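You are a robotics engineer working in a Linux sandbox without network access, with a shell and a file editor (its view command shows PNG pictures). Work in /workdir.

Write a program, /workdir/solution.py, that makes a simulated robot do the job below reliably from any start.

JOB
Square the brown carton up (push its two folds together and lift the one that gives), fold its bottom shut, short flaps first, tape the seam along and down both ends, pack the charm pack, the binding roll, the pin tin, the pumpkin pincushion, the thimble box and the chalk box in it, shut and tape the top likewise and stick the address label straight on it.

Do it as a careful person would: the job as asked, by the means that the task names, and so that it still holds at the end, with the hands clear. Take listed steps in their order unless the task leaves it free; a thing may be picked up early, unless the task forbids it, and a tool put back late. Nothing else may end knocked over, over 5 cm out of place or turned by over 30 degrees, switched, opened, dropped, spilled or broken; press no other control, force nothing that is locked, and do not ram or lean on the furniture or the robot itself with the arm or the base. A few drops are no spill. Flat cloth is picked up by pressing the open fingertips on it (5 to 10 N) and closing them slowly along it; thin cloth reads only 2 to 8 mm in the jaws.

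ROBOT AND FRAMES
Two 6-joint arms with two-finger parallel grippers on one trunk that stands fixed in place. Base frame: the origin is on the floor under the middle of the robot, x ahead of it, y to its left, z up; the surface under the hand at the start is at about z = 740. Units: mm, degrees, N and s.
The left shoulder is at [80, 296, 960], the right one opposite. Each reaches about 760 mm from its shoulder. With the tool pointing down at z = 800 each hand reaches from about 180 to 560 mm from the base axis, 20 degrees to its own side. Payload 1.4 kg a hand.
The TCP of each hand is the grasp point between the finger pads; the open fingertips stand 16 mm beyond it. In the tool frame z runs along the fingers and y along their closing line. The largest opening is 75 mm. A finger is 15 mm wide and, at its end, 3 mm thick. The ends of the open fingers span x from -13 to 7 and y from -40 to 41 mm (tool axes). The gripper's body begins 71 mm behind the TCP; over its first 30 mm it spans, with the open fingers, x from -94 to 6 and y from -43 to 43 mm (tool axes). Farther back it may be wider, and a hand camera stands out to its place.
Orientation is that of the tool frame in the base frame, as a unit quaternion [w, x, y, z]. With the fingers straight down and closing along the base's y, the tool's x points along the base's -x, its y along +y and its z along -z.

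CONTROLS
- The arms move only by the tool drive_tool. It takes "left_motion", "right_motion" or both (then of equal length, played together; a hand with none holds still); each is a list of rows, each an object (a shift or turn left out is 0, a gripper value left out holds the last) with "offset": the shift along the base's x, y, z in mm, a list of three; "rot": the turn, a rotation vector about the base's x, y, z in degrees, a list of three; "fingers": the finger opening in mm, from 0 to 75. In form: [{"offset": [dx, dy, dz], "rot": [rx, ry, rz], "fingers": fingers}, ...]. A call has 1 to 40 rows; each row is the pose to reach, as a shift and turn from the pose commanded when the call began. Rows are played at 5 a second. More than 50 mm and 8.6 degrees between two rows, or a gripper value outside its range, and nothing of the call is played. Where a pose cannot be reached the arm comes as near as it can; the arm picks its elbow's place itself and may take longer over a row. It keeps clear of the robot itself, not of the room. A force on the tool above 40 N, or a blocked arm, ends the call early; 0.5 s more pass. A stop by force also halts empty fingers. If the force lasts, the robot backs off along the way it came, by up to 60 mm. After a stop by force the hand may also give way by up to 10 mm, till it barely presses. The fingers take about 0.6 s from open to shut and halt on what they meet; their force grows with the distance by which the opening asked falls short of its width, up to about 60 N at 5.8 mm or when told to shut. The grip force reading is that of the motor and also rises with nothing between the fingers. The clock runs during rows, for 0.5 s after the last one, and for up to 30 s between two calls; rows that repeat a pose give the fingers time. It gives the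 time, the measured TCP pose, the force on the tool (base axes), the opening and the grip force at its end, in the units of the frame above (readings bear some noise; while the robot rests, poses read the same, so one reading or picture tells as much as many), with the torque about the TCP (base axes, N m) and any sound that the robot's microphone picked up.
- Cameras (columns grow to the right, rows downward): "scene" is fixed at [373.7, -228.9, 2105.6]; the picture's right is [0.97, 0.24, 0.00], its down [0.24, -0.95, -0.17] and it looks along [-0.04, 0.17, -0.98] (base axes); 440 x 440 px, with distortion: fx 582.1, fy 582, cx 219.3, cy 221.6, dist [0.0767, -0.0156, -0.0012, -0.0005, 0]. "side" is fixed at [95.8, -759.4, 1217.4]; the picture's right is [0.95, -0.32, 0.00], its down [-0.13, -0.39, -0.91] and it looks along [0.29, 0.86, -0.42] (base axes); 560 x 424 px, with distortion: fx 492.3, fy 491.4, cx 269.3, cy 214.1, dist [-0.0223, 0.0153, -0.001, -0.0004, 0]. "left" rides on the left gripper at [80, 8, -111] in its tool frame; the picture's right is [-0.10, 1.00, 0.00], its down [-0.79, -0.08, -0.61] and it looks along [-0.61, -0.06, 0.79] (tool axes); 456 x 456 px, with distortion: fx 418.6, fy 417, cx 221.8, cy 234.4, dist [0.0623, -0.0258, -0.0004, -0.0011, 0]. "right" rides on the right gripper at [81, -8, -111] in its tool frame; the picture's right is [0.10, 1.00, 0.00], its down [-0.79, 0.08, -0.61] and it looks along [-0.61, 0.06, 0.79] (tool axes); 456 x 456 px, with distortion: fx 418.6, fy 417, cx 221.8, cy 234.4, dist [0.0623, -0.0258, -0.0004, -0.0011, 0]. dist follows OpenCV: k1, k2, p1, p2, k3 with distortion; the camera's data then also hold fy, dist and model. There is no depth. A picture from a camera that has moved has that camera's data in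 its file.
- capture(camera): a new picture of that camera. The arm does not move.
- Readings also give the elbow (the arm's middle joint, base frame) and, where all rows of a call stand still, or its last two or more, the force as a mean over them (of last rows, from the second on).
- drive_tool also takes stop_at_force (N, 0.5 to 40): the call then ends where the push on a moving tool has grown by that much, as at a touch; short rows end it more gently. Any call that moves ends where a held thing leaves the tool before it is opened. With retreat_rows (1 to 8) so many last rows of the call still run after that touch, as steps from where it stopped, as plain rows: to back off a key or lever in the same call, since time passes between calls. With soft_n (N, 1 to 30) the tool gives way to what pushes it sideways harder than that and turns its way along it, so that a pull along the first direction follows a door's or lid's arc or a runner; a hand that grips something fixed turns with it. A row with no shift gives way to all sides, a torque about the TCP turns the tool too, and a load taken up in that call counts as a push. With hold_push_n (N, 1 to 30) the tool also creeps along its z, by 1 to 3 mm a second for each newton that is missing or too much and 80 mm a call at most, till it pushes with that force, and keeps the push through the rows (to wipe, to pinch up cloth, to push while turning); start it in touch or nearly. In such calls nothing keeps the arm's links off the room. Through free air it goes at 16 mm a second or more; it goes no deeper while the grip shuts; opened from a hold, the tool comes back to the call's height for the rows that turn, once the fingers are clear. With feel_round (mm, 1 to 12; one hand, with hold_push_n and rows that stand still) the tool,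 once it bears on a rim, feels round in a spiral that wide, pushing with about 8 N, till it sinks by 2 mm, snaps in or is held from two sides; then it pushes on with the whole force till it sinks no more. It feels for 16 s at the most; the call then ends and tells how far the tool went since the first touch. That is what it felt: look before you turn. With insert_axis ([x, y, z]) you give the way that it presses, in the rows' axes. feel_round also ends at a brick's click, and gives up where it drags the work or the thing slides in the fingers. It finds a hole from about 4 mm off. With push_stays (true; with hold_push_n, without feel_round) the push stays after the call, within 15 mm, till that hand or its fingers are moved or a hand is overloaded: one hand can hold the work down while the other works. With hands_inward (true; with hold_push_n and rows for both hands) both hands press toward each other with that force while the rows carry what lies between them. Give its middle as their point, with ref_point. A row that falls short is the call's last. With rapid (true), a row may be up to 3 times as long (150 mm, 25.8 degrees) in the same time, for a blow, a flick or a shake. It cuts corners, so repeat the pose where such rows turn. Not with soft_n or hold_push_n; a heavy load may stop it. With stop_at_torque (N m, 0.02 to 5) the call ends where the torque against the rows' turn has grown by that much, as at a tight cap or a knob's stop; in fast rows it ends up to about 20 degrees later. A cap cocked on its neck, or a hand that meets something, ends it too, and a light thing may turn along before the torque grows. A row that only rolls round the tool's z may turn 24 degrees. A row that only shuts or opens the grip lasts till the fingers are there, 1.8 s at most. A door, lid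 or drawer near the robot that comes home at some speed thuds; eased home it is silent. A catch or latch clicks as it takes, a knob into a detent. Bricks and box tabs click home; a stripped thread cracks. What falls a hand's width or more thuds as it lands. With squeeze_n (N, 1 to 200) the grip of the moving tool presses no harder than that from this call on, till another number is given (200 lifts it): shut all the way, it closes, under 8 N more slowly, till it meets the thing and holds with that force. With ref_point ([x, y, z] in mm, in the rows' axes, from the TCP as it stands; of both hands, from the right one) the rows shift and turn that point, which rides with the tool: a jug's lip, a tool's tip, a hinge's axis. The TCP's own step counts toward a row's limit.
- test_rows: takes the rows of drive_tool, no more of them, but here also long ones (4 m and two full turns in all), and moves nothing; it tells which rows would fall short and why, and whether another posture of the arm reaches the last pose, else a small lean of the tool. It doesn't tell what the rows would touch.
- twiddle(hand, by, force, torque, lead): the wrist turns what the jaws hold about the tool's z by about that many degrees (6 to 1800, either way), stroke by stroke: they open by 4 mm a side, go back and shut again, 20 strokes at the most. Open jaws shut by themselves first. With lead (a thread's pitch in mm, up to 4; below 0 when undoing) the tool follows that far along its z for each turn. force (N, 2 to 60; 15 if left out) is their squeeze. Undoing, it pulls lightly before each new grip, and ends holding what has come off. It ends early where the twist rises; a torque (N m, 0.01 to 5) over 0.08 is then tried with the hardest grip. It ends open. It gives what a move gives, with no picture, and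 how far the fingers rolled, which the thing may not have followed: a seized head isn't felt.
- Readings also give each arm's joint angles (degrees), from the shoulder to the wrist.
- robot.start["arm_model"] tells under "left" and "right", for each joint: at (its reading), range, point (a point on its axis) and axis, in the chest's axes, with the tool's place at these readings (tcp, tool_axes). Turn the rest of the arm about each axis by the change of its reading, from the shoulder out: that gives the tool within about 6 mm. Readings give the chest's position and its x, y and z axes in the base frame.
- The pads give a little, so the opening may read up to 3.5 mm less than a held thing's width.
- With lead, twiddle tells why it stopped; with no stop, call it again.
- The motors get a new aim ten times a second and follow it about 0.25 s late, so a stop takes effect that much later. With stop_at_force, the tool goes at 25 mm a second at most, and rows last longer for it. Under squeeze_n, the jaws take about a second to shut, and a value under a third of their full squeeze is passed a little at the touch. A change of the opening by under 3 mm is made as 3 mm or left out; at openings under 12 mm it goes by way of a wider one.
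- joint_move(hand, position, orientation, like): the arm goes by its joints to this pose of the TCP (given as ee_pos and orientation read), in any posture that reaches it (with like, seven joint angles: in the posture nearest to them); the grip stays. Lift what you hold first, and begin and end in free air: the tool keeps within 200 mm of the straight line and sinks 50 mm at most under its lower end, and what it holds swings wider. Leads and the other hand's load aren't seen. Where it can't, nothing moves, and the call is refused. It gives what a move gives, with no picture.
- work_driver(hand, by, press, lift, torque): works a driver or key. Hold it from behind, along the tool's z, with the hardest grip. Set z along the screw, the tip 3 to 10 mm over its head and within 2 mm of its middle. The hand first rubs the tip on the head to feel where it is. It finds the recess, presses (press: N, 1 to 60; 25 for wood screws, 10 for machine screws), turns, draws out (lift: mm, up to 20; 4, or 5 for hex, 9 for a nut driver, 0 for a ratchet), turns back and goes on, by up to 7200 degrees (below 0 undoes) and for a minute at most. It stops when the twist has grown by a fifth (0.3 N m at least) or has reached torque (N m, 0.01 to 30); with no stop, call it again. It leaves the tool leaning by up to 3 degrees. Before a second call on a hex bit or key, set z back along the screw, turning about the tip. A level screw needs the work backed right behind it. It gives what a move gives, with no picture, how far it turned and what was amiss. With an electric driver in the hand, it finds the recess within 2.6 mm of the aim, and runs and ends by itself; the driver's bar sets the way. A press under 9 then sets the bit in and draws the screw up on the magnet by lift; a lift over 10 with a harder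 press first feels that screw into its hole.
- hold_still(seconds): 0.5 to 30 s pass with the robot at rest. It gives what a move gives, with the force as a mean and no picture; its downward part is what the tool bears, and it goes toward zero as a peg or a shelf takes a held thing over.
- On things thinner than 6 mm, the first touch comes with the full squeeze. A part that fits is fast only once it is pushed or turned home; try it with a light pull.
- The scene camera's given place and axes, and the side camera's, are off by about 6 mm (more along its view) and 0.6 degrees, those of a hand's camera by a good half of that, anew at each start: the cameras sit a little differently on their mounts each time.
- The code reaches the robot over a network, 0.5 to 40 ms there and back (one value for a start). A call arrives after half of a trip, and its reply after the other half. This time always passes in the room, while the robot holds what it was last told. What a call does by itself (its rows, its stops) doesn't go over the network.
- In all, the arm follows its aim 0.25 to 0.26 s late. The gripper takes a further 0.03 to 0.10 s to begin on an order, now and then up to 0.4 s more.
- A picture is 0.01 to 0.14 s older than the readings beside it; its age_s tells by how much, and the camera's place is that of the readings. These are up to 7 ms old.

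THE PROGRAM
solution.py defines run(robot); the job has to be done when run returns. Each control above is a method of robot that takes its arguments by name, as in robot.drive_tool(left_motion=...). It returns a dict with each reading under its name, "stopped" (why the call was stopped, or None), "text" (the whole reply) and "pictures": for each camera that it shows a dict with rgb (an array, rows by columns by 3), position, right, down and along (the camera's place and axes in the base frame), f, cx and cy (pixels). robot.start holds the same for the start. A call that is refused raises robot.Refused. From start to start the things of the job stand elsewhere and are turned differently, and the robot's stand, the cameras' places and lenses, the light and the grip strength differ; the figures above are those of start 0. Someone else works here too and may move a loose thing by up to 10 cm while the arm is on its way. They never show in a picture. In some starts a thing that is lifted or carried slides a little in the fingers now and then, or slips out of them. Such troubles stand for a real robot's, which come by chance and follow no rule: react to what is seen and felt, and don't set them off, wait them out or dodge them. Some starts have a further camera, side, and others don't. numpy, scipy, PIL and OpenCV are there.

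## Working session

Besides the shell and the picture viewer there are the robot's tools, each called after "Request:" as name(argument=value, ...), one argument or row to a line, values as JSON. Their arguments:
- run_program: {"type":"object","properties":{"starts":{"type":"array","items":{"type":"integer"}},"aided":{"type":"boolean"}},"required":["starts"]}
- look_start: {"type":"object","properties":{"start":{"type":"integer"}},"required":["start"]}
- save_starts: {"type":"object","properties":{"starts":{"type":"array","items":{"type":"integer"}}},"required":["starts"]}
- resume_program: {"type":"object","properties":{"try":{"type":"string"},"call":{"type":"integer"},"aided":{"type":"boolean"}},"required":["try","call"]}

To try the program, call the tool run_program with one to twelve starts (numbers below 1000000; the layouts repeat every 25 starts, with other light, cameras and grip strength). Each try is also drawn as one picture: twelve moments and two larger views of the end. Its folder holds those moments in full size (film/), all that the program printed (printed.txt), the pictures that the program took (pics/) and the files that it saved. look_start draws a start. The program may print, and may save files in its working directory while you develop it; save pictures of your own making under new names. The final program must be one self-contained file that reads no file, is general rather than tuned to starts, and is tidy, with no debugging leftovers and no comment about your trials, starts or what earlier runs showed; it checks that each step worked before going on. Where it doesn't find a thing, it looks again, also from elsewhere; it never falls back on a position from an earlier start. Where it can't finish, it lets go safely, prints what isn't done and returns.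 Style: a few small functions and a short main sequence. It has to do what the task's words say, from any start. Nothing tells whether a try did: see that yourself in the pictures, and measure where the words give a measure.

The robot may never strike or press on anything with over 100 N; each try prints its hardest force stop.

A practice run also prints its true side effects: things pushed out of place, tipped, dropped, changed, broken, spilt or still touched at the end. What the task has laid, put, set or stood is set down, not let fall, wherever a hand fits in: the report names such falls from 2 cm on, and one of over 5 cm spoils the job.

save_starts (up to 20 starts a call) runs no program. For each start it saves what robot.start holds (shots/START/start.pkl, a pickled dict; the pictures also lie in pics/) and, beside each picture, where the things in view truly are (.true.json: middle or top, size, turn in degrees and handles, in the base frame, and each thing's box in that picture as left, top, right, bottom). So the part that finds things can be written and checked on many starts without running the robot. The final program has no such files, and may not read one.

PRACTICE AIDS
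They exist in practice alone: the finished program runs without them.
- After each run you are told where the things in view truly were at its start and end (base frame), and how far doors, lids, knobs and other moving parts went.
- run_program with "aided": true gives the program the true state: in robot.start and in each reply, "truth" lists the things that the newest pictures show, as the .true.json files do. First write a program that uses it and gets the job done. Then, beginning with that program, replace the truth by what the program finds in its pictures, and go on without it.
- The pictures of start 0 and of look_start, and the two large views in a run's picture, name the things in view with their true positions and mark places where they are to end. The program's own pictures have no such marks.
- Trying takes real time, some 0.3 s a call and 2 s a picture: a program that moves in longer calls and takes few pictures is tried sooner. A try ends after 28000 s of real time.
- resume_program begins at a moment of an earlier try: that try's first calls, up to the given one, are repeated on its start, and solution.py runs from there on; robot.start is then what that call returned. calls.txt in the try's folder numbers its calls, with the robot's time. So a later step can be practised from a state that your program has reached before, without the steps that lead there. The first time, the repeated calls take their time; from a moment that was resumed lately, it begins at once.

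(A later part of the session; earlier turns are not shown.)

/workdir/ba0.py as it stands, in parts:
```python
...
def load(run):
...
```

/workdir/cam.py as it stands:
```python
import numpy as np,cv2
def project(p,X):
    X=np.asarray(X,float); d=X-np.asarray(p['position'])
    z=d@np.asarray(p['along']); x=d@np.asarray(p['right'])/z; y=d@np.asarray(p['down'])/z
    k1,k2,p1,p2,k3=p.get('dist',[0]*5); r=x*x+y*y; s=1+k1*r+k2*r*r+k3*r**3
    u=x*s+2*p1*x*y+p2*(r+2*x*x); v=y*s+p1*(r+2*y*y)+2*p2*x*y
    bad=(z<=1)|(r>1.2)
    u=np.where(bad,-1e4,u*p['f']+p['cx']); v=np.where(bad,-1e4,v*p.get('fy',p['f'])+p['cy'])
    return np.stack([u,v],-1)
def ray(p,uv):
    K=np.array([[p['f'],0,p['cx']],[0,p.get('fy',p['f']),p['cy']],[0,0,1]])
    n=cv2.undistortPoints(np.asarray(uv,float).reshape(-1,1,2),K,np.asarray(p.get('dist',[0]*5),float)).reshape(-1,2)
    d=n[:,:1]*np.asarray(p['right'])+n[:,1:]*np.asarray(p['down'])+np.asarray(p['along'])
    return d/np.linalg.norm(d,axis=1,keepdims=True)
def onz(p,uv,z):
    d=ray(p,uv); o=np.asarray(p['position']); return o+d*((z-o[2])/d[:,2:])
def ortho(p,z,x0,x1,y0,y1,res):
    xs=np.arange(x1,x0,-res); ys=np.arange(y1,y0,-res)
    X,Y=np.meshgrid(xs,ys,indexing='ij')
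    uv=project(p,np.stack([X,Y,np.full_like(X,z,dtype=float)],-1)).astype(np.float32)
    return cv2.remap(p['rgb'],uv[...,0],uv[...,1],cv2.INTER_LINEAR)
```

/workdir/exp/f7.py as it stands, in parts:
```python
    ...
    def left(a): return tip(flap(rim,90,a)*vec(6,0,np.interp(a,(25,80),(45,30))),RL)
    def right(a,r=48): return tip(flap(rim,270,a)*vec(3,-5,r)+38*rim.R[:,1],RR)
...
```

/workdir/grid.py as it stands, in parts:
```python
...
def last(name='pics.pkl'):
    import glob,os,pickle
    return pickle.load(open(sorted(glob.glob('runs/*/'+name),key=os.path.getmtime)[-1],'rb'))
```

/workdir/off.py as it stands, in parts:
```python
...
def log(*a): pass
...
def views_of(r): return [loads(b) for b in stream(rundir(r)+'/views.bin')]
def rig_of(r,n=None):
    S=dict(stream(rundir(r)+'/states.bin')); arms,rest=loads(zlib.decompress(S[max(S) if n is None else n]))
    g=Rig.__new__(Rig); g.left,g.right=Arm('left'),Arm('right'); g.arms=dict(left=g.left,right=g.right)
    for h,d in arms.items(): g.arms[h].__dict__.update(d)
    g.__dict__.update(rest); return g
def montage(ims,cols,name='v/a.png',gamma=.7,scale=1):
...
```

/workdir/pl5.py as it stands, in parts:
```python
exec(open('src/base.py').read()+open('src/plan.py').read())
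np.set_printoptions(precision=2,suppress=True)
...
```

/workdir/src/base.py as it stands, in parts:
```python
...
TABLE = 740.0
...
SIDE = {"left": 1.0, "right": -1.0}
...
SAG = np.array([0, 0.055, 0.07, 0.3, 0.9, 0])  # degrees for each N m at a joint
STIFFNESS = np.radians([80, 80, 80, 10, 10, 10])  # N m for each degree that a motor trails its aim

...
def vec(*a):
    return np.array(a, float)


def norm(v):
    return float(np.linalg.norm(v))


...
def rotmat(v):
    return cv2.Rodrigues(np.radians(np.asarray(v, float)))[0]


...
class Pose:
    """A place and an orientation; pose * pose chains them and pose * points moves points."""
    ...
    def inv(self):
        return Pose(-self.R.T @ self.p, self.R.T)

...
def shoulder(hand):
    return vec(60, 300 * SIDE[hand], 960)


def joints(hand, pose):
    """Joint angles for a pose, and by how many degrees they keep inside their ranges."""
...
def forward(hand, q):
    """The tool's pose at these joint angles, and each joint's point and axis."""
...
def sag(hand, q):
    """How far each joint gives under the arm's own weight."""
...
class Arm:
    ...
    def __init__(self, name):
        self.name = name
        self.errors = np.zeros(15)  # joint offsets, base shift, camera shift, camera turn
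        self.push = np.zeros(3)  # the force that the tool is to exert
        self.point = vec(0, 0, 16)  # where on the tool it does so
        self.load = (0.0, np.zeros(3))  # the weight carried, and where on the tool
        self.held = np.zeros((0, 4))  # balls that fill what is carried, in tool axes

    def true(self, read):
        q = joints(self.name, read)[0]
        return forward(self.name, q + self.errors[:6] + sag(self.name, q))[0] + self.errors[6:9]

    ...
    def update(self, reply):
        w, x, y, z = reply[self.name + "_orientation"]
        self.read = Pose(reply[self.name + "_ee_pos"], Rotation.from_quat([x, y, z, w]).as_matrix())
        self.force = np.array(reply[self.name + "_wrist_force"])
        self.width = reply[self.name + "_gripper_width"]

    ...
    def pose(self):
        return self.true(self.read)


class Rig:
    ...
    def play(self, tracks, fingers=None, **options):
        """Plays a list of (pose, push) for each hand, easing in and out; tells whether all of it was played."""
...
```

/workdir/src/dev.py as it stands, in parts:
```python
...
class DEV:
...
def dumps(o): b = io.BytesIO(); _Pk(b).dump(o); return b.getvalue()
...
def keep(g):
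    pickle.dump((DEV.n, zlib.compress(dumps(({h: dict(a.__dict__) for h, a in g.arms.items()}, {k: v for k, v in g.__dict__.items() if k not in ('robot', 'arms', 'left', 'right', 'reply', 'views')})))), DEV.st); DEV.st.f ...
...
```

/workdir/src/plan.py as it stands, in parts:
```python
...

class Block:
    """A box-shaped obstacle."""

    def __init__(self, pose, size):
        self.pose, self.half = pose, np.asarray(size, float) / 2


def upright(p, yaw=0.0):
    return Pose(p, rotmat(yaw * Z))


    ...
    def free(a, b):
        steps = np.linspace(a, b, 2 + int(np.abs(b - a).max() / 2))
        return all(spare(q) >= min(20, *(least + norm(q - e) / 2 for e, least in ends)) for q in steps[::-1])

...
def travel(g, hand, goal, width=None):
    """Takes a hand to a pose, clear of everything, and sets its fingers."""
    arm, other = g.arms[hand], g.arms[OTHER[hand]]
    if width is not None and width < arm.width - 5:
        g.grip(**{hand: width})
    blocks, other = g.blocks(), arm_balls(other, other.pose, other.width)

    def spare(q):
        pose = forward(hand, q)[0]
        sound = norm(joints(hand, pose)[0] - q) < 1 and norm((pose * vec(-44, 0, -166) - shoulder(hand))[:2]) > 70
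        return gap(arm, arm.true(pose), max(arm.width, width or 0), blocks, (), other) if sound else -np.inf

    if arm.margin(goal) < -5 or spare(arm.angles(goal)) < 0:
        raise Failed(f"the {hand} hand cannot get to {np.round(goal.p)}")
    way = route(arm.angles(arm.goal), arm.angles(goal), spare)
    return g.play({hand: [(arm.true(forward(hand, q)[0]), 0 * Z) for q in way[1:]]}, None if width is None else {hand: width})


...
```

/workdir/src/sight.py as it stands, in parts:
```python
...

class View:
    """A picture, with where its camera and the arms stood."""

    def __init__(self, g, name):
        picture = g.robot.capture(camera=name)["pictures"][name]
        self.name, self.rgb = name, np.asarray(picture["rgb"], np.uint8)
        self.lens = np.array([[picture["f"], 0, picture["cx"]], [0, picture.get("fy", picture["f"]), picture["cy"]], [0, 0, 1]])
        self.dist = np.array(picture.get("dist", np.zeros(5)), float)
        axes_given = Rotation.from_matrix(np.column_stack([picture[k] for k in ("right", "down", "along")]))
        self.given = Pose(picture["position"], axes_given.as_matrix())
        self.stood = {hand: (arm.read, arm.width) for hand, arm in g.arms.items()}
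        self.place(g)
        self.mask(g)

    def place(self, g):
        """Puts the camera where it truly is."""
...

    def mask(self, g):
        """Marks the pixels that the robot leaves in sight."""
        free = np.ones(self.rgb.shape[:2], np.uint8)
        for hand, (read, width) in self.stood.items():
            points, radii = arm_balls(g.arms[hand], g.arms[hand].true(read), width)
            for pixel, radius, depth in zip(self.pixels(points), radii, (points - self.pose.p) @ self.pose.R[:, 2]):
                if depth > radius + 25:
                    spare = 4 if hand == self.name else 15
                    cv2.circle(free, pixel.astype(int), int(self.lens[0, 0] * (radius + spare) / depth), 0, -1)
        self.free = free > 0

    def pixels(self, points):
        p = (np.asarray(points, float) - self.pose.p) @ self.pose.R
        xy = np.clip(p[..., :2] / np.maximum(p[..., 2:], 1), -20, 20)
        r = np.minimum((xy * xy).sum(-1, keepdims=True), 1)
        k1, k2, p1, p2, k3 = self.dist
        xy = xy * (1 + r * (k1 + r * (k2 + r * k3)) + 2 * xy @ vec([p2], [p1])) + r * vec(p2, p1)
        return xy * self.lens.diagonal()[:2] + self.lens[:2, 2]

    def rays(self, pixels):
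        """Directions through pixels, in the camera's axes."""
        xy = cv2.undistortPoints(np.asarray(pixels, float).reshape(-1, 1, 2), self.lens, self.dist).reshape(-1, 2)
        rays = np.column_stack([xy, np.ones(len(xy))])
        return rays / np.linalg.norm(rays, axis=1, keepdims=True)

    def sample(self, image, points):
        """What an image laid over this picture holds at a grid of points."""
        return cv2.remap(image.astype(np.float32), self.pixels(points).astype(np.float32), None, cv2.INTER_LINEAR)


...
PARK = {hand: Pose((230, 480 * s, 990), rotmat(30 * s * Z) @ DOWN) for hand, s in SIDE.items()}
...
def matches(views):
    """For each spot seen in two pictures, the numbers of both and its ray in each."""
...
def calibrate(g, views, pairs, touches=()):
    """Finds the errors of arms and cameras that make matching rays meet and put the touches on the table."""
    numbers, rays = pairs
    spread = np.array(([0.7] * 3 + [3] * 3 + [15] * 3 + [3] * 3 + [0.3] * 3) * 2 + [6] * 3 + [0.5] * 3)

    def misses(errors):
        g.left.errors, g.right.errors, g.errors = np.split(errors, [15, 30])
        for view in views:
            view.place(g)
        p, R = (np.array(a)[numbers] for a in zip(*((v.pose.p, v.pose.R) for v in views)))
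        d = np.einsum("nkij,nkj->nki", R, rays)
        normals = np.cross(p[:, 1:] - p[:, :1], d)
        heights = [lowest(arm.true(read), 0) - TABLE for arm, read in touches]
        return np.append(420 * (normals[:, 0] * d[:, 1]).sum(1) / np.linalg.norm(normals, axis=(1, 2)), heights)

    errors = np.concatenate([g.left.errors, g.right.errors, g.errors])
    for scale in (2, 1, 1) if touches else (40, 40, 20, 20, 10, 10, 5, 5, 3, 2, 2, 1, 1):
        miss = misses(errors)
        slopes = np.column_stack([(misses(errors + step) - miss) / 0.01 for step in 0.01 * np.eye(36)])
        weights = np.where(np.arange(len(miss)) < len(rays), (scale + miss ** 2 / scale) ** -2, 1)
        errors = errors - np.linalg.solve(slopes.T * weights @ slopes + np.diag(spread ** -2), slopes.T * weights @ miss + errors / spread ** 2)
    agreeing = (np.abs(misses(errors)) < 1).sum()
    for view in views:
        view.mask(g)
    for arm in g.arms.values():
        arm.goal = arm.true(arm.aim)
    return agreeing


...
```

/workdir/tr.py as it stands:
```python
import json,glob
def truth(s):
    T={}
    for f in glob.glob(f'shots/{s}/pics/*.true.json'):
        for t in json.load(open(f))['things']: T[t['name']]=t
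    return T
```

View /workdir/v/a.png

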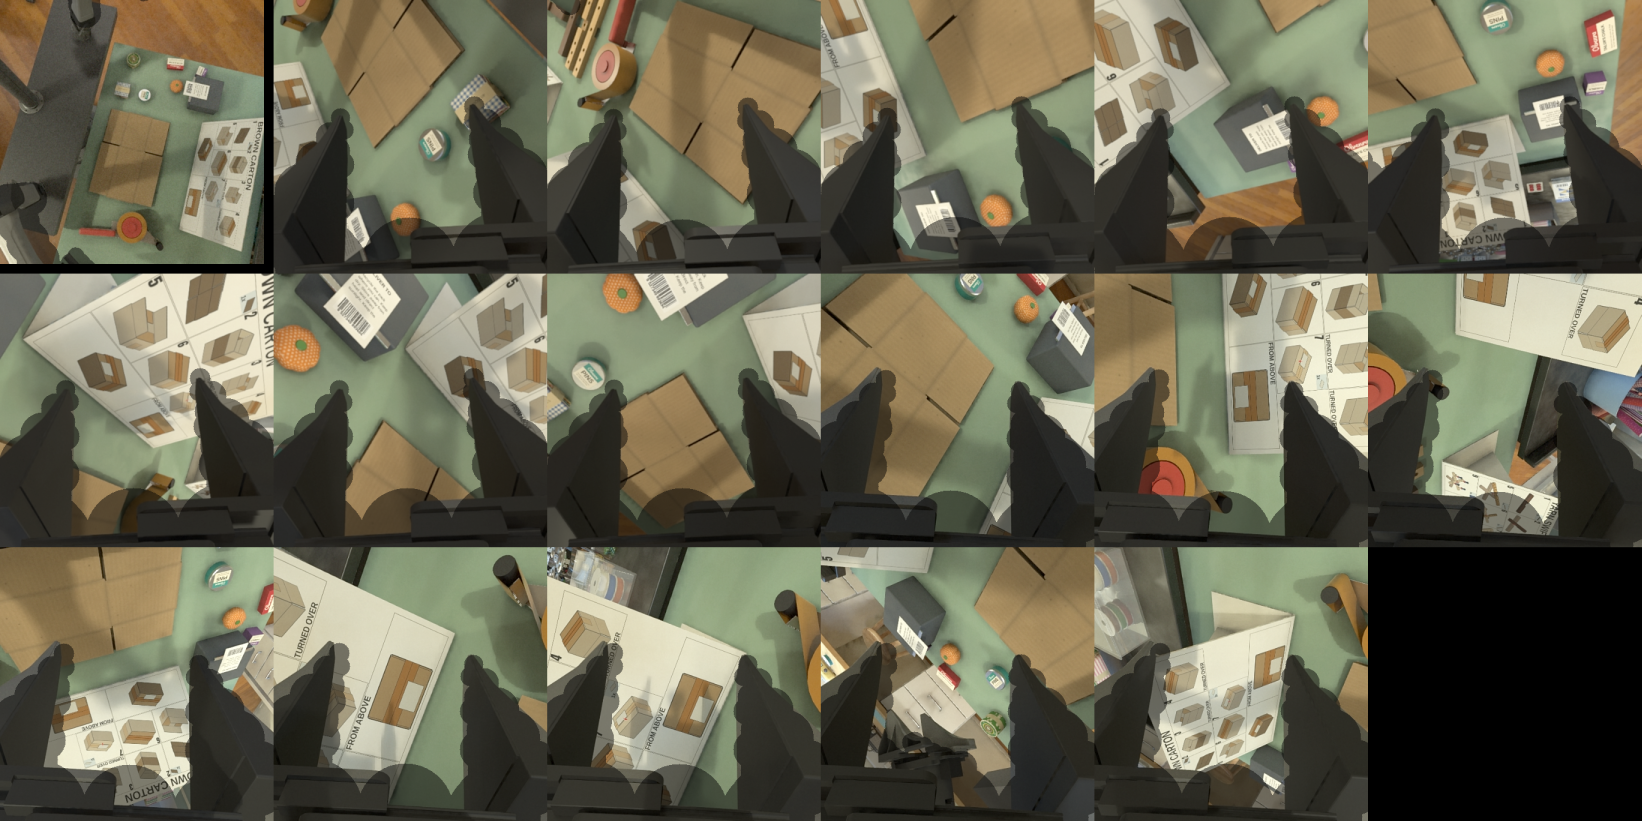

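```bash
cd /workdir; python3 - <<'E'
s=open('src/sight.py').read()
s=s.replace('''        self.free = free > 0
''','''        self.free = free > 0
        if self.name in SIDE:
            self.free[int(0.84 * len(free)):] = False
''')
open('src/sight.py','w').write(s)
E
cat > ca2.py <<'E'
exec(open('off.py').read())
ims=[]
for r in sorted(glob.glob('runs/057*')):
    g=rig_of(r); V=views_of(r)
    for h in SIDE:
        W=[v for v in V if v.name==h]
        for v in W: v.place(g)
        b=np.percentile([cv2.GaussianBlur(v.rgb.mean(2),(0,0),.6) for v in W],70,axis=0)
        t=(np.median(b[:100])+np.median(b[300:360,20:80]))/2
        d=cv2.resize(b,None,fx=4,fy=4)<t
        ims.append(b[130:220]*1.5)
        px=[]
        for c0,c1 in((0,912),(912,1824)):
            rr,cc=np.nonzero(d[400:,c0:c1]); k=rr<rr.min()+16
            px.append(((cc[k].mean()+c0+.5)/4-.5,(rr.min()+400)/4-.5))
        v=W[0]; C=g.arms[h].true(v.stood[h][0]).inv()*v.pose; D=v.rays(px)@C.R.T
        # points at equal z, 78 apart in y
        D=D/D[:,2:]; k=78/(D[1,1]-D[0,1]); P=C.p+k*D
        print(r[9:],h[0],np.array(px).ravel(),P.mean(0),(P[1]-P[0])[0].round(1),v.stood[h][1],g.arms[h].errors[9:])
montage(ims,3)
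E
python3 ca2.py
```

```text
start0 l [ 96.2 158.5 331.7 173.2] [15.2 -0.3 12.8] -13.0 75.1 [ 2.3  1.1 -1.5  0.2 -0.2 -0. ]
start0 r [ 93.8 155.8 328.4 178.5] [ 6.7  0.1 12.3] -0.7 75.1 [-6.6  4.  -0.9  0.1  0.1 -0.1]
start1 l [151.5 135.  387.3  99.5] [24.8 17.1 21.6] 4.3 75.0 [-0.2  0.3 -2.1  0.1 -0.1  0. ]
start1 r [107.4 174.8 455.2 176. ] [ 34.7  10.7 -31.3] 7.1 75.0 [ 0.5  0.2 -4.1  0.   0.2 -0. ]
start15 l [ 55.1 115.2 415.2  99.5] [ 44.2   4.4 -13.9] -3.9 75.0 [-1.3 -2.1  7.8  0.3 -0.2  0. ]
start15 r [106.2 160.5 325.5 180.8] [ 5.2  0.2 14.1] -0.8 75.0 [-1.8  1.1 -5.9 -0.4 -0.1  0. ]
start22 l [102.4 201.5 375.9 100.2] [26.9  5.6 -1.6] 23.4 75.0 [ 1.2  2.   2.9 -0.  -0.3 -0. ]
start22 r [102.4 177.8 339.1 196.8] [ 6.9  0.4 11.4] 0.0 75.0 [-2.2  0.2  3.7 -0.3 -0.  -0. ]
start3 l [ 32.4  99.5 387.4  99.5] [ 43.9  -1.  -17.3] -7.5 75.0 [-3.5 -3.   1.7 -0.   0.   0.1]
start3 r [112.  179.2 335.5 197.8] [ 6.4 -0.8 11.5] 0.3 75.0 [ 2.2 -1.8 -2.8  0.2  0.   0. ]
start7 l [ 98.9 190.5 330.8 171.2] [ 7.2  0.6 13.7] -0.2 75.0 [-2.9  2.9  1.8 -0.1  0.2 -0. ]
start7 r [ 45.4 104.  415.4 159. ] [ 49.4  -1.5 -34.7] -4.4 75.0 [ 6.3 -0.8 -8.7  0.1  0.3 -0. ]
```

```bash
cd /workdir; cat > ca3.py <<'E'
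exec(open('off.py').read())
np.set_printoptions(precision=2)
SAG0=SAG.copy()
for r in sorted(glob.glob('runs/057*')):
    g=rig_of(r); V=views_of(r)
    for v in V: v.place(g); v.mask(g)
    numbers,rays=matches(V)
    Q=[joints(v.name,v.stood[v.name][0])[0] if i else None for i,v in enumerate(V)]
    SAG[:]=1; G=[sag(v.name,q) if i else None for i,(v,q) in enumerate(zip(V,Q))]; SAG[:]=SAG0
    DQ=[None]+[np.sign(Q[i]-(Q[i-2] if i>2 else joints(V[i].name,PARK[V[i].name])[0])) for i in range(1,17)]
    def misses(x):
        P=[]
        for i,v in enumerate(V):
            if i:
                k=v.name=='right'; e=x[15*k:15*k+15]; f=x[36+14*k:50+14*k]
                T=forward(v.name,Q[i]+e[:6]+G[i]*(SAG0+f[:6])+DQ[i]*f[6:12])[0]; B=Pose(shoulder(v.name),rotmat((f[12],f[13],0)))*Pose(-shoulder(v.name))
                m=v.stood[v.name][0].inv()*v.given; P.append((B*T+e[6:9])*Pose(m.p+e[9:12],rotmat(e[12:])@m.R))
            else: P.append(Pose(v.given.p+x[30:33],rotmat(x[33:36])@v.given.R))
        p=np.array([a.p for a in P])[numbers]; R=np.array([a.R for a in P])[numbers]
        d=np.einsum("nkij,nkj->nki",R,rays); n=np.cross(p[:,1:]-p[:,:1],d)
        return 420*(n[:,0]*d[:,1]).sum(1)/np.linalg.norm(n,axis=(1,2))
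    print(r,len(rays))
    for sg,bl in((1e-4,1e-4),(1,1e-4),(1,.3)):
        x=np.concatenate([g.left.errors,g.right.errors,g.errors,np.zeros(28)])
        sp=np.array(([0.7]*3+[3]*3+[15]*3+[3]*3+[0.3]*3)*2+[6]*3+[0.5]*3+([sg*.1]*3+[sg*.5]*3+[bl]*6+[1e-4]*2)*2)
        for sc in(2,1,1,1):
            m=misses(x); J=np.column_stack([(misses(x+s)-m)/.001 for s in .001*np.eye(64)]); w=(sc+m**2/sc)**-2*4
            x=x-np.linalg.solve(J.T*w@J+np.diag(sp**-2),J.T*w@m+x/sp**2)
        m=misses(x); print(' ',(abs(m)<3).sum(),np.median(abs(m[abs(m)<3])).round(3),x[:3],x[15:18],*([x[37:41]+SAG0[1:5],x[51:55]+SAG0[1:5]] if sg==1 else []),*([x[42:48],x[56:62]] if bl>.1 else []))
E
time python3 ca3.py
```

```text
runs/057_start0 2369
  1232 0.32 [-0.43 -1.28  1.71] [-0.47 -0.09 -0.73]
  1232 0.296 [-0.34 -1.59  1.95] [-0.4  -0.42 -0.48] [0.07 0.04 0.1  0.39] [ 0.09 -0.    0.43  0.97]
  1235 0.218 [-0.65 -0.26  0.11] [-0.68 -0.38  0.01] [0.11 0.15 0.3  1.03] [ 0.08 -0.04  0.56  1.2 ] [-0.13 -0.12  0.05 -0.02  0.01  0.01] [-0.07  0.06 -0.02  0.06  0.04 -0.01]
runs/057_start1 3032
  1837 0.292 [-0.1  -1.04  0.08] [ 0.08 -0.21  0.08]
  1842 0.288 [-0.16 -1.07  0.26] [-0.13  0.11 -0.13] [0.05 0.03 0.2  0.46] [0.01 0.11 0.07 1.21]
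  1845 0.189 [-0.55  0.64 -1.13] [-0.39  0.32 -0.07] [0.03 0.26 0.27 1.37] [0.01 0.12 0.38 1.08] [-0.14  0.01  0.07  0.08  0.02  0.01] [-0.09  0.1   0.05  0.09  0.07  0.  ]
runs/057_start15 2741
  1755 0.337 [ 0.01 -0.61 -0.4 ] [0.28 0.21 0.  ]
  1761 0.305 [-0.04 -0.71 -0.01] [ 0.39  0.8  -0.42] [ 0.06 -0.01  0.28  0.4 ] [0.04 0.01 0.52 0.26]
  1769 0.222 [-0.21  0.07 -0.51] [ 0.24  1.13 -0.84] [0.05 0.05 0.4  0.86] [0.01 0.13 0.62 1.34] [-0.08 -0.02 -0.01 -0.02 -0.02  0.02] [-0.1   0.06  0.09  0.01  0.08 -0.03]
runs/057_start22 2287
  1384 0.338 [ 0.02 -0.65  0.38] [-0.04 -0.36 -0.03]
  1386 0.301 [ 0.14 -0.61  0.91] [ 0.1  -0.23 -0.24] [ 0.06 -0.06  0.26  0.29] [0.06 0.09 0.2  0.21]
  1385 0.18 [-0.13 -0.38  0.06] [-0.16  0.65 -0.27] [0.11 0.08 0.27 0.92] [0.01 0.09 0.44 0.61] [-0.11 -0.13 -0.02 -0.05  0.    0.  ] [-0.11  0.06  0.06  0.1   0.02 -0.03]
runs/057_start3 2398
  1334 0.326 [ 0.32 -0.62  0.61] [ 0.06 -0.32 -0.06]
  1338 0.31 [ 0.35 -0.23  0.86] [ 0.11  0.34 -0.35] [ 0.03 -0.04  0.57  1.06] [0.02 0.06 0.21 0.18]
  1336 0.207 [0.31 0.17 0.48] [ 0.02  0.69 -0.21] [-0.02  0.01  0.52  1.12] [0.02 0.04 0.28 0.43] [-0.09  0.02 -0.1  -0.04  0.04  0.05] [-0.12  0.    0.03  0.08  0.03 -0.02]
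runs/057_start7 2612
  1346 0.306 [ 0.49 -1.88  0.24] [ 0.06 -0.36  0.06]
  1343 0.287 [ 0.52 -1.76  0.55] [ 0.17 -0.56  0.  ] [0.06 0.01 0.22 0.83] [0.07 0.08 0.26 0.44]
  1347 0.235 [ 0.24 -0.39  0.1 ] [ 0.09  0.24 -0.36] [0.01 0.02 0.41 1.07] [0.06 0.1  0.37 0.41] [-0.09 -0.02 -0.07 -0.02 -0.05  0.04] [-0.07 -0.01  0.07  0.11 -0.    0.02]
real	0m39.368s
user	0m47.285s
sys	0m1.434s
```

```bash
cd /workdir; python3 - <<'E'
s=open('src/base.py').read()
s=s.replace('''    def true(self, read):
        q = joints(self.name, read)[0]
        return''','''    def true(self, q):
        return''')
s=s.replace('''        self.errors = np.zeros(15)''','''        self.q = np.zeros(6)
        self.errors = np.zeros(15)''')
s=s.replace('''        self.force = np.array(reply''','''        q = joints(self.name, self.read)[0]
        self.q = vec(np.clip(self.q[0], q[0] - PLAY, q[0] + PLAY), *q[1:])
        self.force = np.array(reply''')
s=s.replace("return self.true(self.read)","return self.true(self.q)")
s=s.replace("STIFFNESS =","PLAY = 0.1  # degrees of slack either way in the first joint\nSTIFFNESS =")
open('src/base.py','w').write(s)
s=open('src/plan.py').read()
s=s.replace("arm.true(pose)","arm.true(q)").replace("arm.true(forward(hand, q)[0])","arm.true(q)")
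open('src/plan.py','w').write(s)
s=open('src/sight.py').read()
s=s.replace('''        self.given = Pose(picture["position"], axes_given.as_matrix())
        self.stood = {hand: (arm.read, arm.width) for hand, arm in g.arms.items()}
''','''        self.mount = (g.arms[name].read.inv() if name in SIDE else Pose()) * Pose(picture["position"], axes_given.as_matrix())
        self.stood = {hand: (arm.q, arm.width) for hand, arm in g.arms.items()}
''')
a=s.index('        if self.name in SIDE:\n            arm, read'); b=s.index('    def mask')
s=s[:a]+'''        arm = g.arms.get(self.name)
        carrier, errors = (arm.true(self.stood[arm.name][0]), arm.errors[9:]) if arm else (Pose(), g.errors)
        self.pose = carrier * Pose(self.mount.p + errors[:3], rotmat(errors[3:]) @ self.mount.R)

'''+s[b:]
s=s.replace("for hand, (read, width) in","for hand, (q, width) in").replace("true(read), width","true(q), width").replace("arm.true(read), 0) - TABLE for arm, read in","arm.true(q), 0) - TABLE for arm, q in").replace("arm.true(arm.aim)","arm.true(joints(arm.name, arm.aim)[0])")
open('src/sight.py','w').write(s)
E
python3 - <<'E'
exec(open('/workdir/off.py').read())
for r in sorted(glob.glob('runs/057*')):
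    g=rig_of(r); V=views_of(r); last={h:joints(h,PARK[h])[0] for h in SIDE}
    for v in V:
        v.mount=(v.stood[v.name][0].inv() if v.name in SIDE else Pose())*v.given
        for h in SIDE:
            q=joints(h,v.stood[h][0])[0]; q[0]=np.clip(last[h][0],q[0]-.1,q[0]+.1); last[h]=q; v.stood[h]=(q,v.stood[h][1]); g.arms[h].q=q
        v.place(g); v.mask(g)
    print(r,calibrate(g,V,matches(V)),g.left.errors,g.right.errors,g.errors)
    with open(r+'/views.bin','wb') as f:
        for v in V: pickle.dump(dumps(v),f)
    DEV.st=open(r+'/states.bin','wb'); DEV.n=26; keep(g)
E
python3 - <<'E'
exec(open('/workdir/off.py').read())
ims=[]
for r,ks in(('057_1',(0,1,3)),('057_15',(0,1,3)),('057_22',(0,9,15))):
    V=views_of(r)
    for k in ks:
        f=np.log(cv2.GaussianBlur(V[k].rgb.astype('float32'),(0,0),.7)+2)
        ims+=[V[k].rgb,np.clip(np.exp(1.6*(f-f[...,1:2]))*130,0,255)]
montage(ims,6,scale=.6,gamma=.9)
E
```

```text
runs/057_start0 1114 [-0.5 -0.4  0.9  2.9 -0.2  0.9  9.7  4.2  7.1  1.   0.6 -1.6  0.1 -0.1 -0. ] [ -0.5   0.1  -1.   -3.2  -3.9  -0.8 -19.5  -4.5   4.3  -6.9   4.2   0.2   0.1   0.1  -0.1] [ 1.6  0.  -1.8 -0.1 -0.2  0.1]
runs/057_start1 1665 [-0.2 -0.4  0.  -2.7 -2.2 -1.5 -9.5 -0.6 -0.8 -0.6 -1.  -2.5 -0.1 -0.   0. ] [-0.2  0.1 -0.   1.2 -0.  -2.8  1.6 -5.4  2.1  1.2  0.  -3.4 -0.   0.1 -0. ] [ 1.3  1.  -0.2 -0.   0.3 -0.1]
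runs/057_start15 1577 [-0.2  0.1 -0.6  2.  -0.6  3.7  2.7  3.4  2.5 -2.3 -2.9  9.2  0.2 -0.2  0. ] [ 0.1  0.2  0.1 -0.   1.2  1.7 -1.8  3.6  5.7 -1.6  0.4 -6.  -0.5 -0.1  0. ] [-0.1 -1.1 -1.3 -0.1  0.5 -0.1]
runs/057_start22 1260 [-0.1  0.   0.1  4.6  0.  -1.5 14.3 -5.8  1.8  1.   1.7  4.1 -0.1 -0.3 -0. ] [-0.1 -0.2 -0.1  1.1 -0.1 -1.2  1.2 -1.3  3.5 -2.   0.5  5.7 -0.3 -0.1 -0. ] [-2.5  1.1 -0.8  0.5  0.7  0. ]
runs/057_start3 1158 [ 0.3 -0.2  0.4  1.3  1.6 -0.6  5.5 -0.8 10.4 -3.4 -3.   1.8 -0.   0.   0.1] [ 0.1 -0.3 -0.2  4.   0.1 -1.4 15.9  5.5  5.5  2.2 -1.4 -1.   0.2 -0.1  0. ] [-3.4 -0.7 -2.6 -0.3  0.3  0.1]
runs/057_start7 1213 [ 0.2 -0.9 -0.   5.2 -0.1 -1.2 17.1 -3.1 -1.1 -4.4  1.4  2.7 -0.4  0.4 -0. ] [ 0.1 -0.2 -0.   0.8  1.5 -1.6  0.1  2.2  8.3  6.9 -0.9 -7.9  0.   0.2  0. ] [-2.7  0.1 -1.2 -0.1  0.4  0.1]
```

View /workdir/v/a.png

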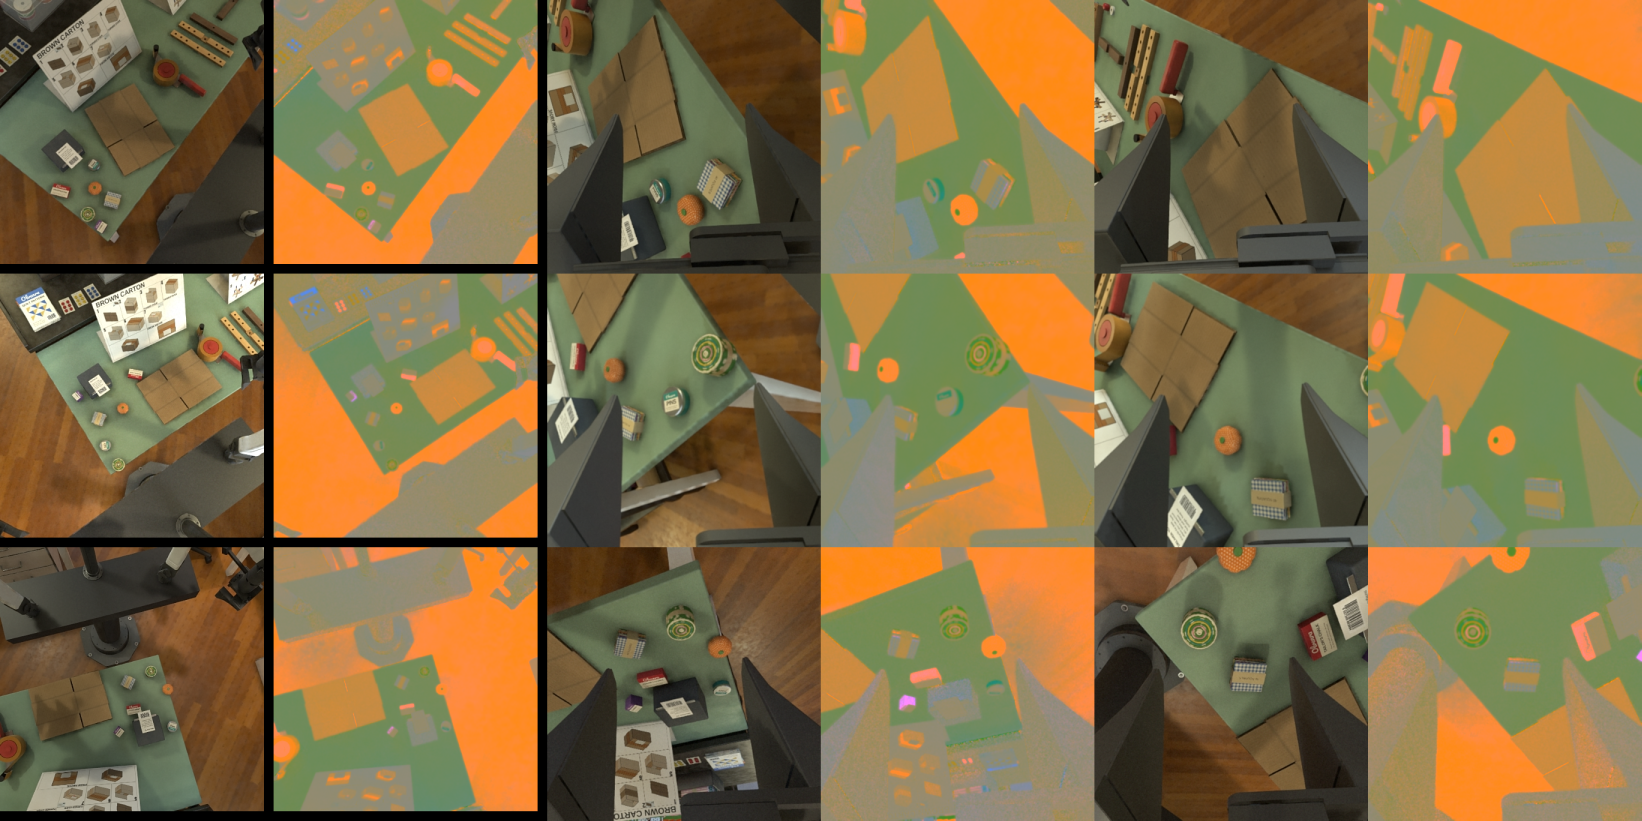

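```bash
cd /workdir
python3 - <<'E'
exec(open('/workdir/off.py').read())
from cam import project
from tr import truth
np.set_printoptions(precision=2)
for s in range(25):
    P=pickle.load(open(f'shots/{s}/start.pkl','rb'))['pictures']; T=truth(s); o='%2d'%s
    for c in('scene','right'):
        p=P[c]; f=np.log(cv2.GaussianBlur(p['rgb'].astype('float32'),(0,0),.7)+2); ab=f[...,::2]-f[...,1:2]
        gr=(ab[...,0]<-.06)&(ab[...,1]<-.1)&(p['rgb'][...,1]>40)
        if gr.sum()<2000: continue
        t=np.median(ab[gr],0); sd=1.48*np.median(abs(ab[gr]-t),0)
        d=ab-t; br=(abs(d[...,0]-.45)<.15)&(abs(d[...,1]+.15)<.15)
        o+=' %s %s sd%s L%d carton %s'%(c[0],t,sd,np.median(p['rgb'][gr][:,1]),np.median(d[br],0) if br.sum()>3000 else '')
    print(o)
E
```

```text
 0 s [-0.15 -0.34] sd[0.02 0.04] L98 carton [ 0.43 -0.19] r [-0.16 -0.32] sd[0.01 0.02] L122 carton [ 0.4  -0.21]
 1 s [-0.12 -0.35] sd[0.02 0.05] L91 carton [ 0.4  -0.19] r [-0.15 -0.37] sd[0.01 0.03] L107 carton [ 0.39 -0.17]
 2 s [-0.11 -0.34] sd[0.02 0.04] L96 carton [ 0.42 -0.2 ] r [-0.09 -0.34] sd[0.01 0.03] L128 carton [ 0.4 -0.2]
 3 s [-0.12 -0.37] sd[0.02 0.05] L122 carton [ 0.41 -0.2 ] r [-0.09 -0.38] sd[0.02 0.06] L102 carton [ 0.4  -0.21]
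 4 s [-0.13 -0.34] sd[0.02 0.07] L99 carton [ 0.49 -0.2 ] r [-0.12 -0.33] sd[0.01 0.02] L96 carton [ 0.4  -0.21]
 5 s [-0.1  -0.35] sd[0.02 0.04] L95 carton [ 0.41 -0.21] r [-0.07 -0.34] sd[0.01 0.03] L98 carton [ 0.4  -0.23]
 6 s [-0.13 -0.36] sd[0.02 0.05] L94 carton [ 0.4  -0.19] r [-0.12 -0.36] sd[0.02 0.05] L98 carton [ 0.4  -0.19]
 7 s [-0.1  -0.32] sd[0.02 0.06] L90 carton [ 0.43 -0.2 ] r [-0.07 -0.36] sd[0.01 0.02] L84 carton [ 0.41 -0.23]
 8 s [-0.14 -0.33] sd[0.03 0.04] L110 carton [ 0.41 -0.2 ] r [-0.11 -0.37] sd[0.02 0.05] L115 carton [ 0.39 -0.17]
 9 s [-0.13 -0.32] sd[0.01 0.03] L96 carton [ 0.41 -0.21] r [-0.12 -0.35] sd[0.01 0.02] L82 carton [ 0.41 -0.21]
10 s [-0.09 -0.34] sd[0.02 0.05] L106 carton [ 0.39 -0.18] r [-0.14 -0.33] sd[0.02 0.04] L84 carton [ 0.4 -0.2]
11 s [-0.13 -0.35] sd[0.03 0.05] L114 carton [ 0.42 -0.2 ] r [-0.16 -0.32] sd[0.02 0.03] L82 carton [ 0.41 -0.22]
12 s [-0.12 -0.33] sd[0.02 0.07] L96 carton [ 0.4 -0.2] r [-0.14 -0.3 ] sd[0.02 0.04] L91 carton [ 0.4  -0.21]
13 s [-0.17 -0.31] sd[0.02 0.07] L90 carton [ 0.41 -0.2 ] r [-0.12 -0.33] sd[0.02 0.03] L96 carton [ 0.4  -0.22]
14 s [-0.14 -0.35] sd[0.02 0.04] L113 carton [ 0.5  -0.18] r [-0.13 -0.33] sd[0.02 0.03] L121 carton [ 0.4 -0.2]
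15 s [-0.13 -0.33] sd[0.03 0.04] L139 carton [ 0.42 -0.21] r [-0.14 -0.36] sd[0.02 0.03] L100 carton [ 0.41 -0.21]
16 s [-0.18 -0.33] sd[0.02 0.03] L100 carton [ 0.47 -0.17] r [-0.13 -0.34] sd[0.02 0.02] L92 carton [ 0.39 -0.22]
17 s [-0.13 -0.33] sd[0.03 0.07] L100 carton [ 0.44 -0.2 ] r [-0.18 -0.29] sd[0.02 0.05] L97 carton [ 0.41 -0.22]
18 s [-0.19 -0.28] sd[0.02 0.06] L101 carton [ 0.5 -0.2] r [-0.14 -0.32] sd[0.01 0.03] L109 carton [ 0.4 -0.2]
19 s [-0.11 -0.38] sd[0.02 0.07] L114 carton [ 0.41 -0.2 ] r [-0.17 -0.32] sd[0.02 0.05] L99 carton [ 0.41 -0.24]
20 s [-0.12 -0.36] sd[0.02 0.05] L94 carton [ 0.45 -0.2 ] r [-0.11 -0.35] sd[0.01 0.03] L94 carton [ 0.4  -0.22]
21 s [-0.15 -0.35] sd[0.03 0.07] L92 carton [ 0.42 -0.22] r [-0.14 -0.34] sd[0.02 0.04] L110 carton [ 0.41 -0.24]
22 s [-0.15 -0.29] sd[0.02 0.03] L97 carton [ 0.44 -0.21] r [-0.07 -0.35] sd[0.01 0.02] L83 carton [ 0.41 -0.23]
23 s [-0.11 -0.33] sd[0.02 0.04] L96 carton [ 0.48 -0.21] r [-0.09 -0.35] sd[0.01 0.03] L88 carton [ 0.4  -0.23]
24 s [-0.11 -0.32] sd[0.02 0.05] L88 carton [ 0.4  -0.18] r [-0.19 -0.28] sd[0.02 0.03] L100 carton [ 0.4 -0.2]
```

```bash
cd /workdir; python3 - <<'E'
s=open('src/sight.py').read()
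s=s.replace('''    def sample(self''','''    @functools.cached_property
    def colours(self):
        """For each pixel the logarithms of red and of blue over green, and of brightness, less those of the table."""
        light = np.log(cv2.GaussianBlur(self.rgb.astype(np.float32), (0, 0), 0.6) + 2)
        colours = np.dstack([light[..., ::2] - light[..., 1:2], light[..., 1]])
        table = vec(-0.13, -0.34, 4.6)
        green = colours[(np.abs(colours - table) < (0.1, 0.15, 0.9)).all(2)]
        return colours - np.float32(np.median(green, 0) if len(green) > 2000 else table)

    def outline(self, solids, spare=0):
        """The pixels that convex solids cover, and so many more round them."""
        covered = np.zeros(self.free.shape, np.uint8)
        for solid in solids:
            cv2.fillConvexPoly(covered, cv2.convexHull(np.int32(self.pixels(solid) * 16)), 1, shift=4)
        return cv2.dilate(covered, disc(spare)) > 0

    def sample(self''')
s=s.replace('''class View:''','''def disc(radius):
    return cv2.getStructuringElement(cv2.MORPH_ELLIPSE, (2 * radius + 1,) * 2)


class View:''')
open('src/sight.py','w').write(s)
s=open('src/plan.py').read()
s=s.replace('''np.asarray(size, float) / 2
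''','''np.asarray(size, float) / 2

    @property
    def corners(self):
        return self.pose * (CUBE * self.half)
''').replace('''class Block:''','''CUBE = np.array(list(itertools.product((-1, 1), repeat=3)))


class Block:''')
open('src/plan.py','w').write(s)
E
cat > it0.py <<'E'
exec(open('/workdir/off.py').read())
from tr import truth
from scipy.cluster.vq import kmeans2
np.set_printoptions(precision=2)
N=['charm pack','binding roll','pin tin','pumpkin pincushion','thimble box','chalk box','address label']
D={n:[] for n in N}; C={n:[] for n in N}
for r in sorted(glob.glob('runs/057*')):
    V=views_of(r); T=truth(int(r.split('start')[1]))
    for n in N:
        t=T[n]; k=0
        for v in V:
            B=Block(upright(t['centre'],t['yaw']),np.array(t['size'])*.68); m=v.outline([B.corners])
            if m.sum()<20 or (m&v.free).sum()<.95*m.sum() or m[0].any() or m[:,0].any() or m[:,-1].any(): continue
            if v.name!='scene': p=v.colours[m]; D[n].append(p[np.random.randint(len(p),size=300)])
            c=v.pixels(t['centre']); s=v.lens[0,0]/norm(v.pose.p-t['centre'])*(1.4 if 'label' in n else 1)
            if k<3: C[n].append(cv2.warpAffine(v.rgb,np.array([[s,0,c[0]-45*s],[0,s,c[1]-45*s]]),(90,90),flags=cv2.WARP_INVERSE_MAP|cv2.INTER_CUBIC)); k+=1
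        C[n]+=[np.zeros((90,90,3))]*(3-k)
for n in N:
    p=np.vstack(D[n]); c,l=kmeans2(p*(1,1,.3),5,minit='++',seed=0); print(n,*['%s %.2f'%(c[k]/(1,1,.3),(l==k).mean()) for k in range(5)])
montage(sum(C.values(),[]),18)
E
python3 it0.py
```

```text
charm pack [ 0.14  0.28 -0.41] 0.11 [ 0.29 -0.15 -0.45] 0.08 [0.21 0.08 0.09] 0.12 [ 0.29 -0.11  0.19] 0.39 [0.13 0.21 0.14] 0.30
binding roll [ 0.1  -0.43 -0.09] 0.20 [-0.14 -0.69 -0.41] 0.12 [ 0.25 -0.12 -0.1 ] 0.27 [-0.19 -0.3  -0.18] 0.16 [ 0.1  -0.06  0.12] 0.26
pin tin [0.11 0.23 0.06] 0.21 [0.18 0.11 0.4 ] 0.41 [-0.59  0.08 -0.44] 0.08 [-0.21  0.13  0.03] 0.12 [-0.01  0.05 -0.2 ] 0.17
pumpkin pincushion [ 0.53 -0.3  -0.21] 0.18 [ 0.83 -1.02 -0.95] 0.01 [ 0.67 -0.43 -0.1 ] 0.49 [ 0.05 -0.18 -0.21] 0.11 [ 0.7  -0.59 -0.33] 0.22
thimble box [ 0.5   0.75 -0.83] 0.10 [ 0.54  0.84 -1.35] 0.08 [ 0.25  0.32 -0.33] 0.17 [ 0.52  0.57 -0.96] 0.17 [0.19 0.13 0.41] 0.49
chalk box [0.2 0.1 0.4] 0.56 [ 0.75  0.09 -0.42] 0.08 [ 1.29  0.23 -1.15] 0.18 [0.45 0.12 0.11] 0.13 [ 1.25 -0.01 -1.48] 0.05
address label [0.18 0.15 0.48] 0.25 [0.16 0.2  0.37] 0.11 [0.17 0.16 0.68] 0.37 [ 0.15  0.19 -0.08] 0.04 [0.16 0.21 0.59] 0.22
```

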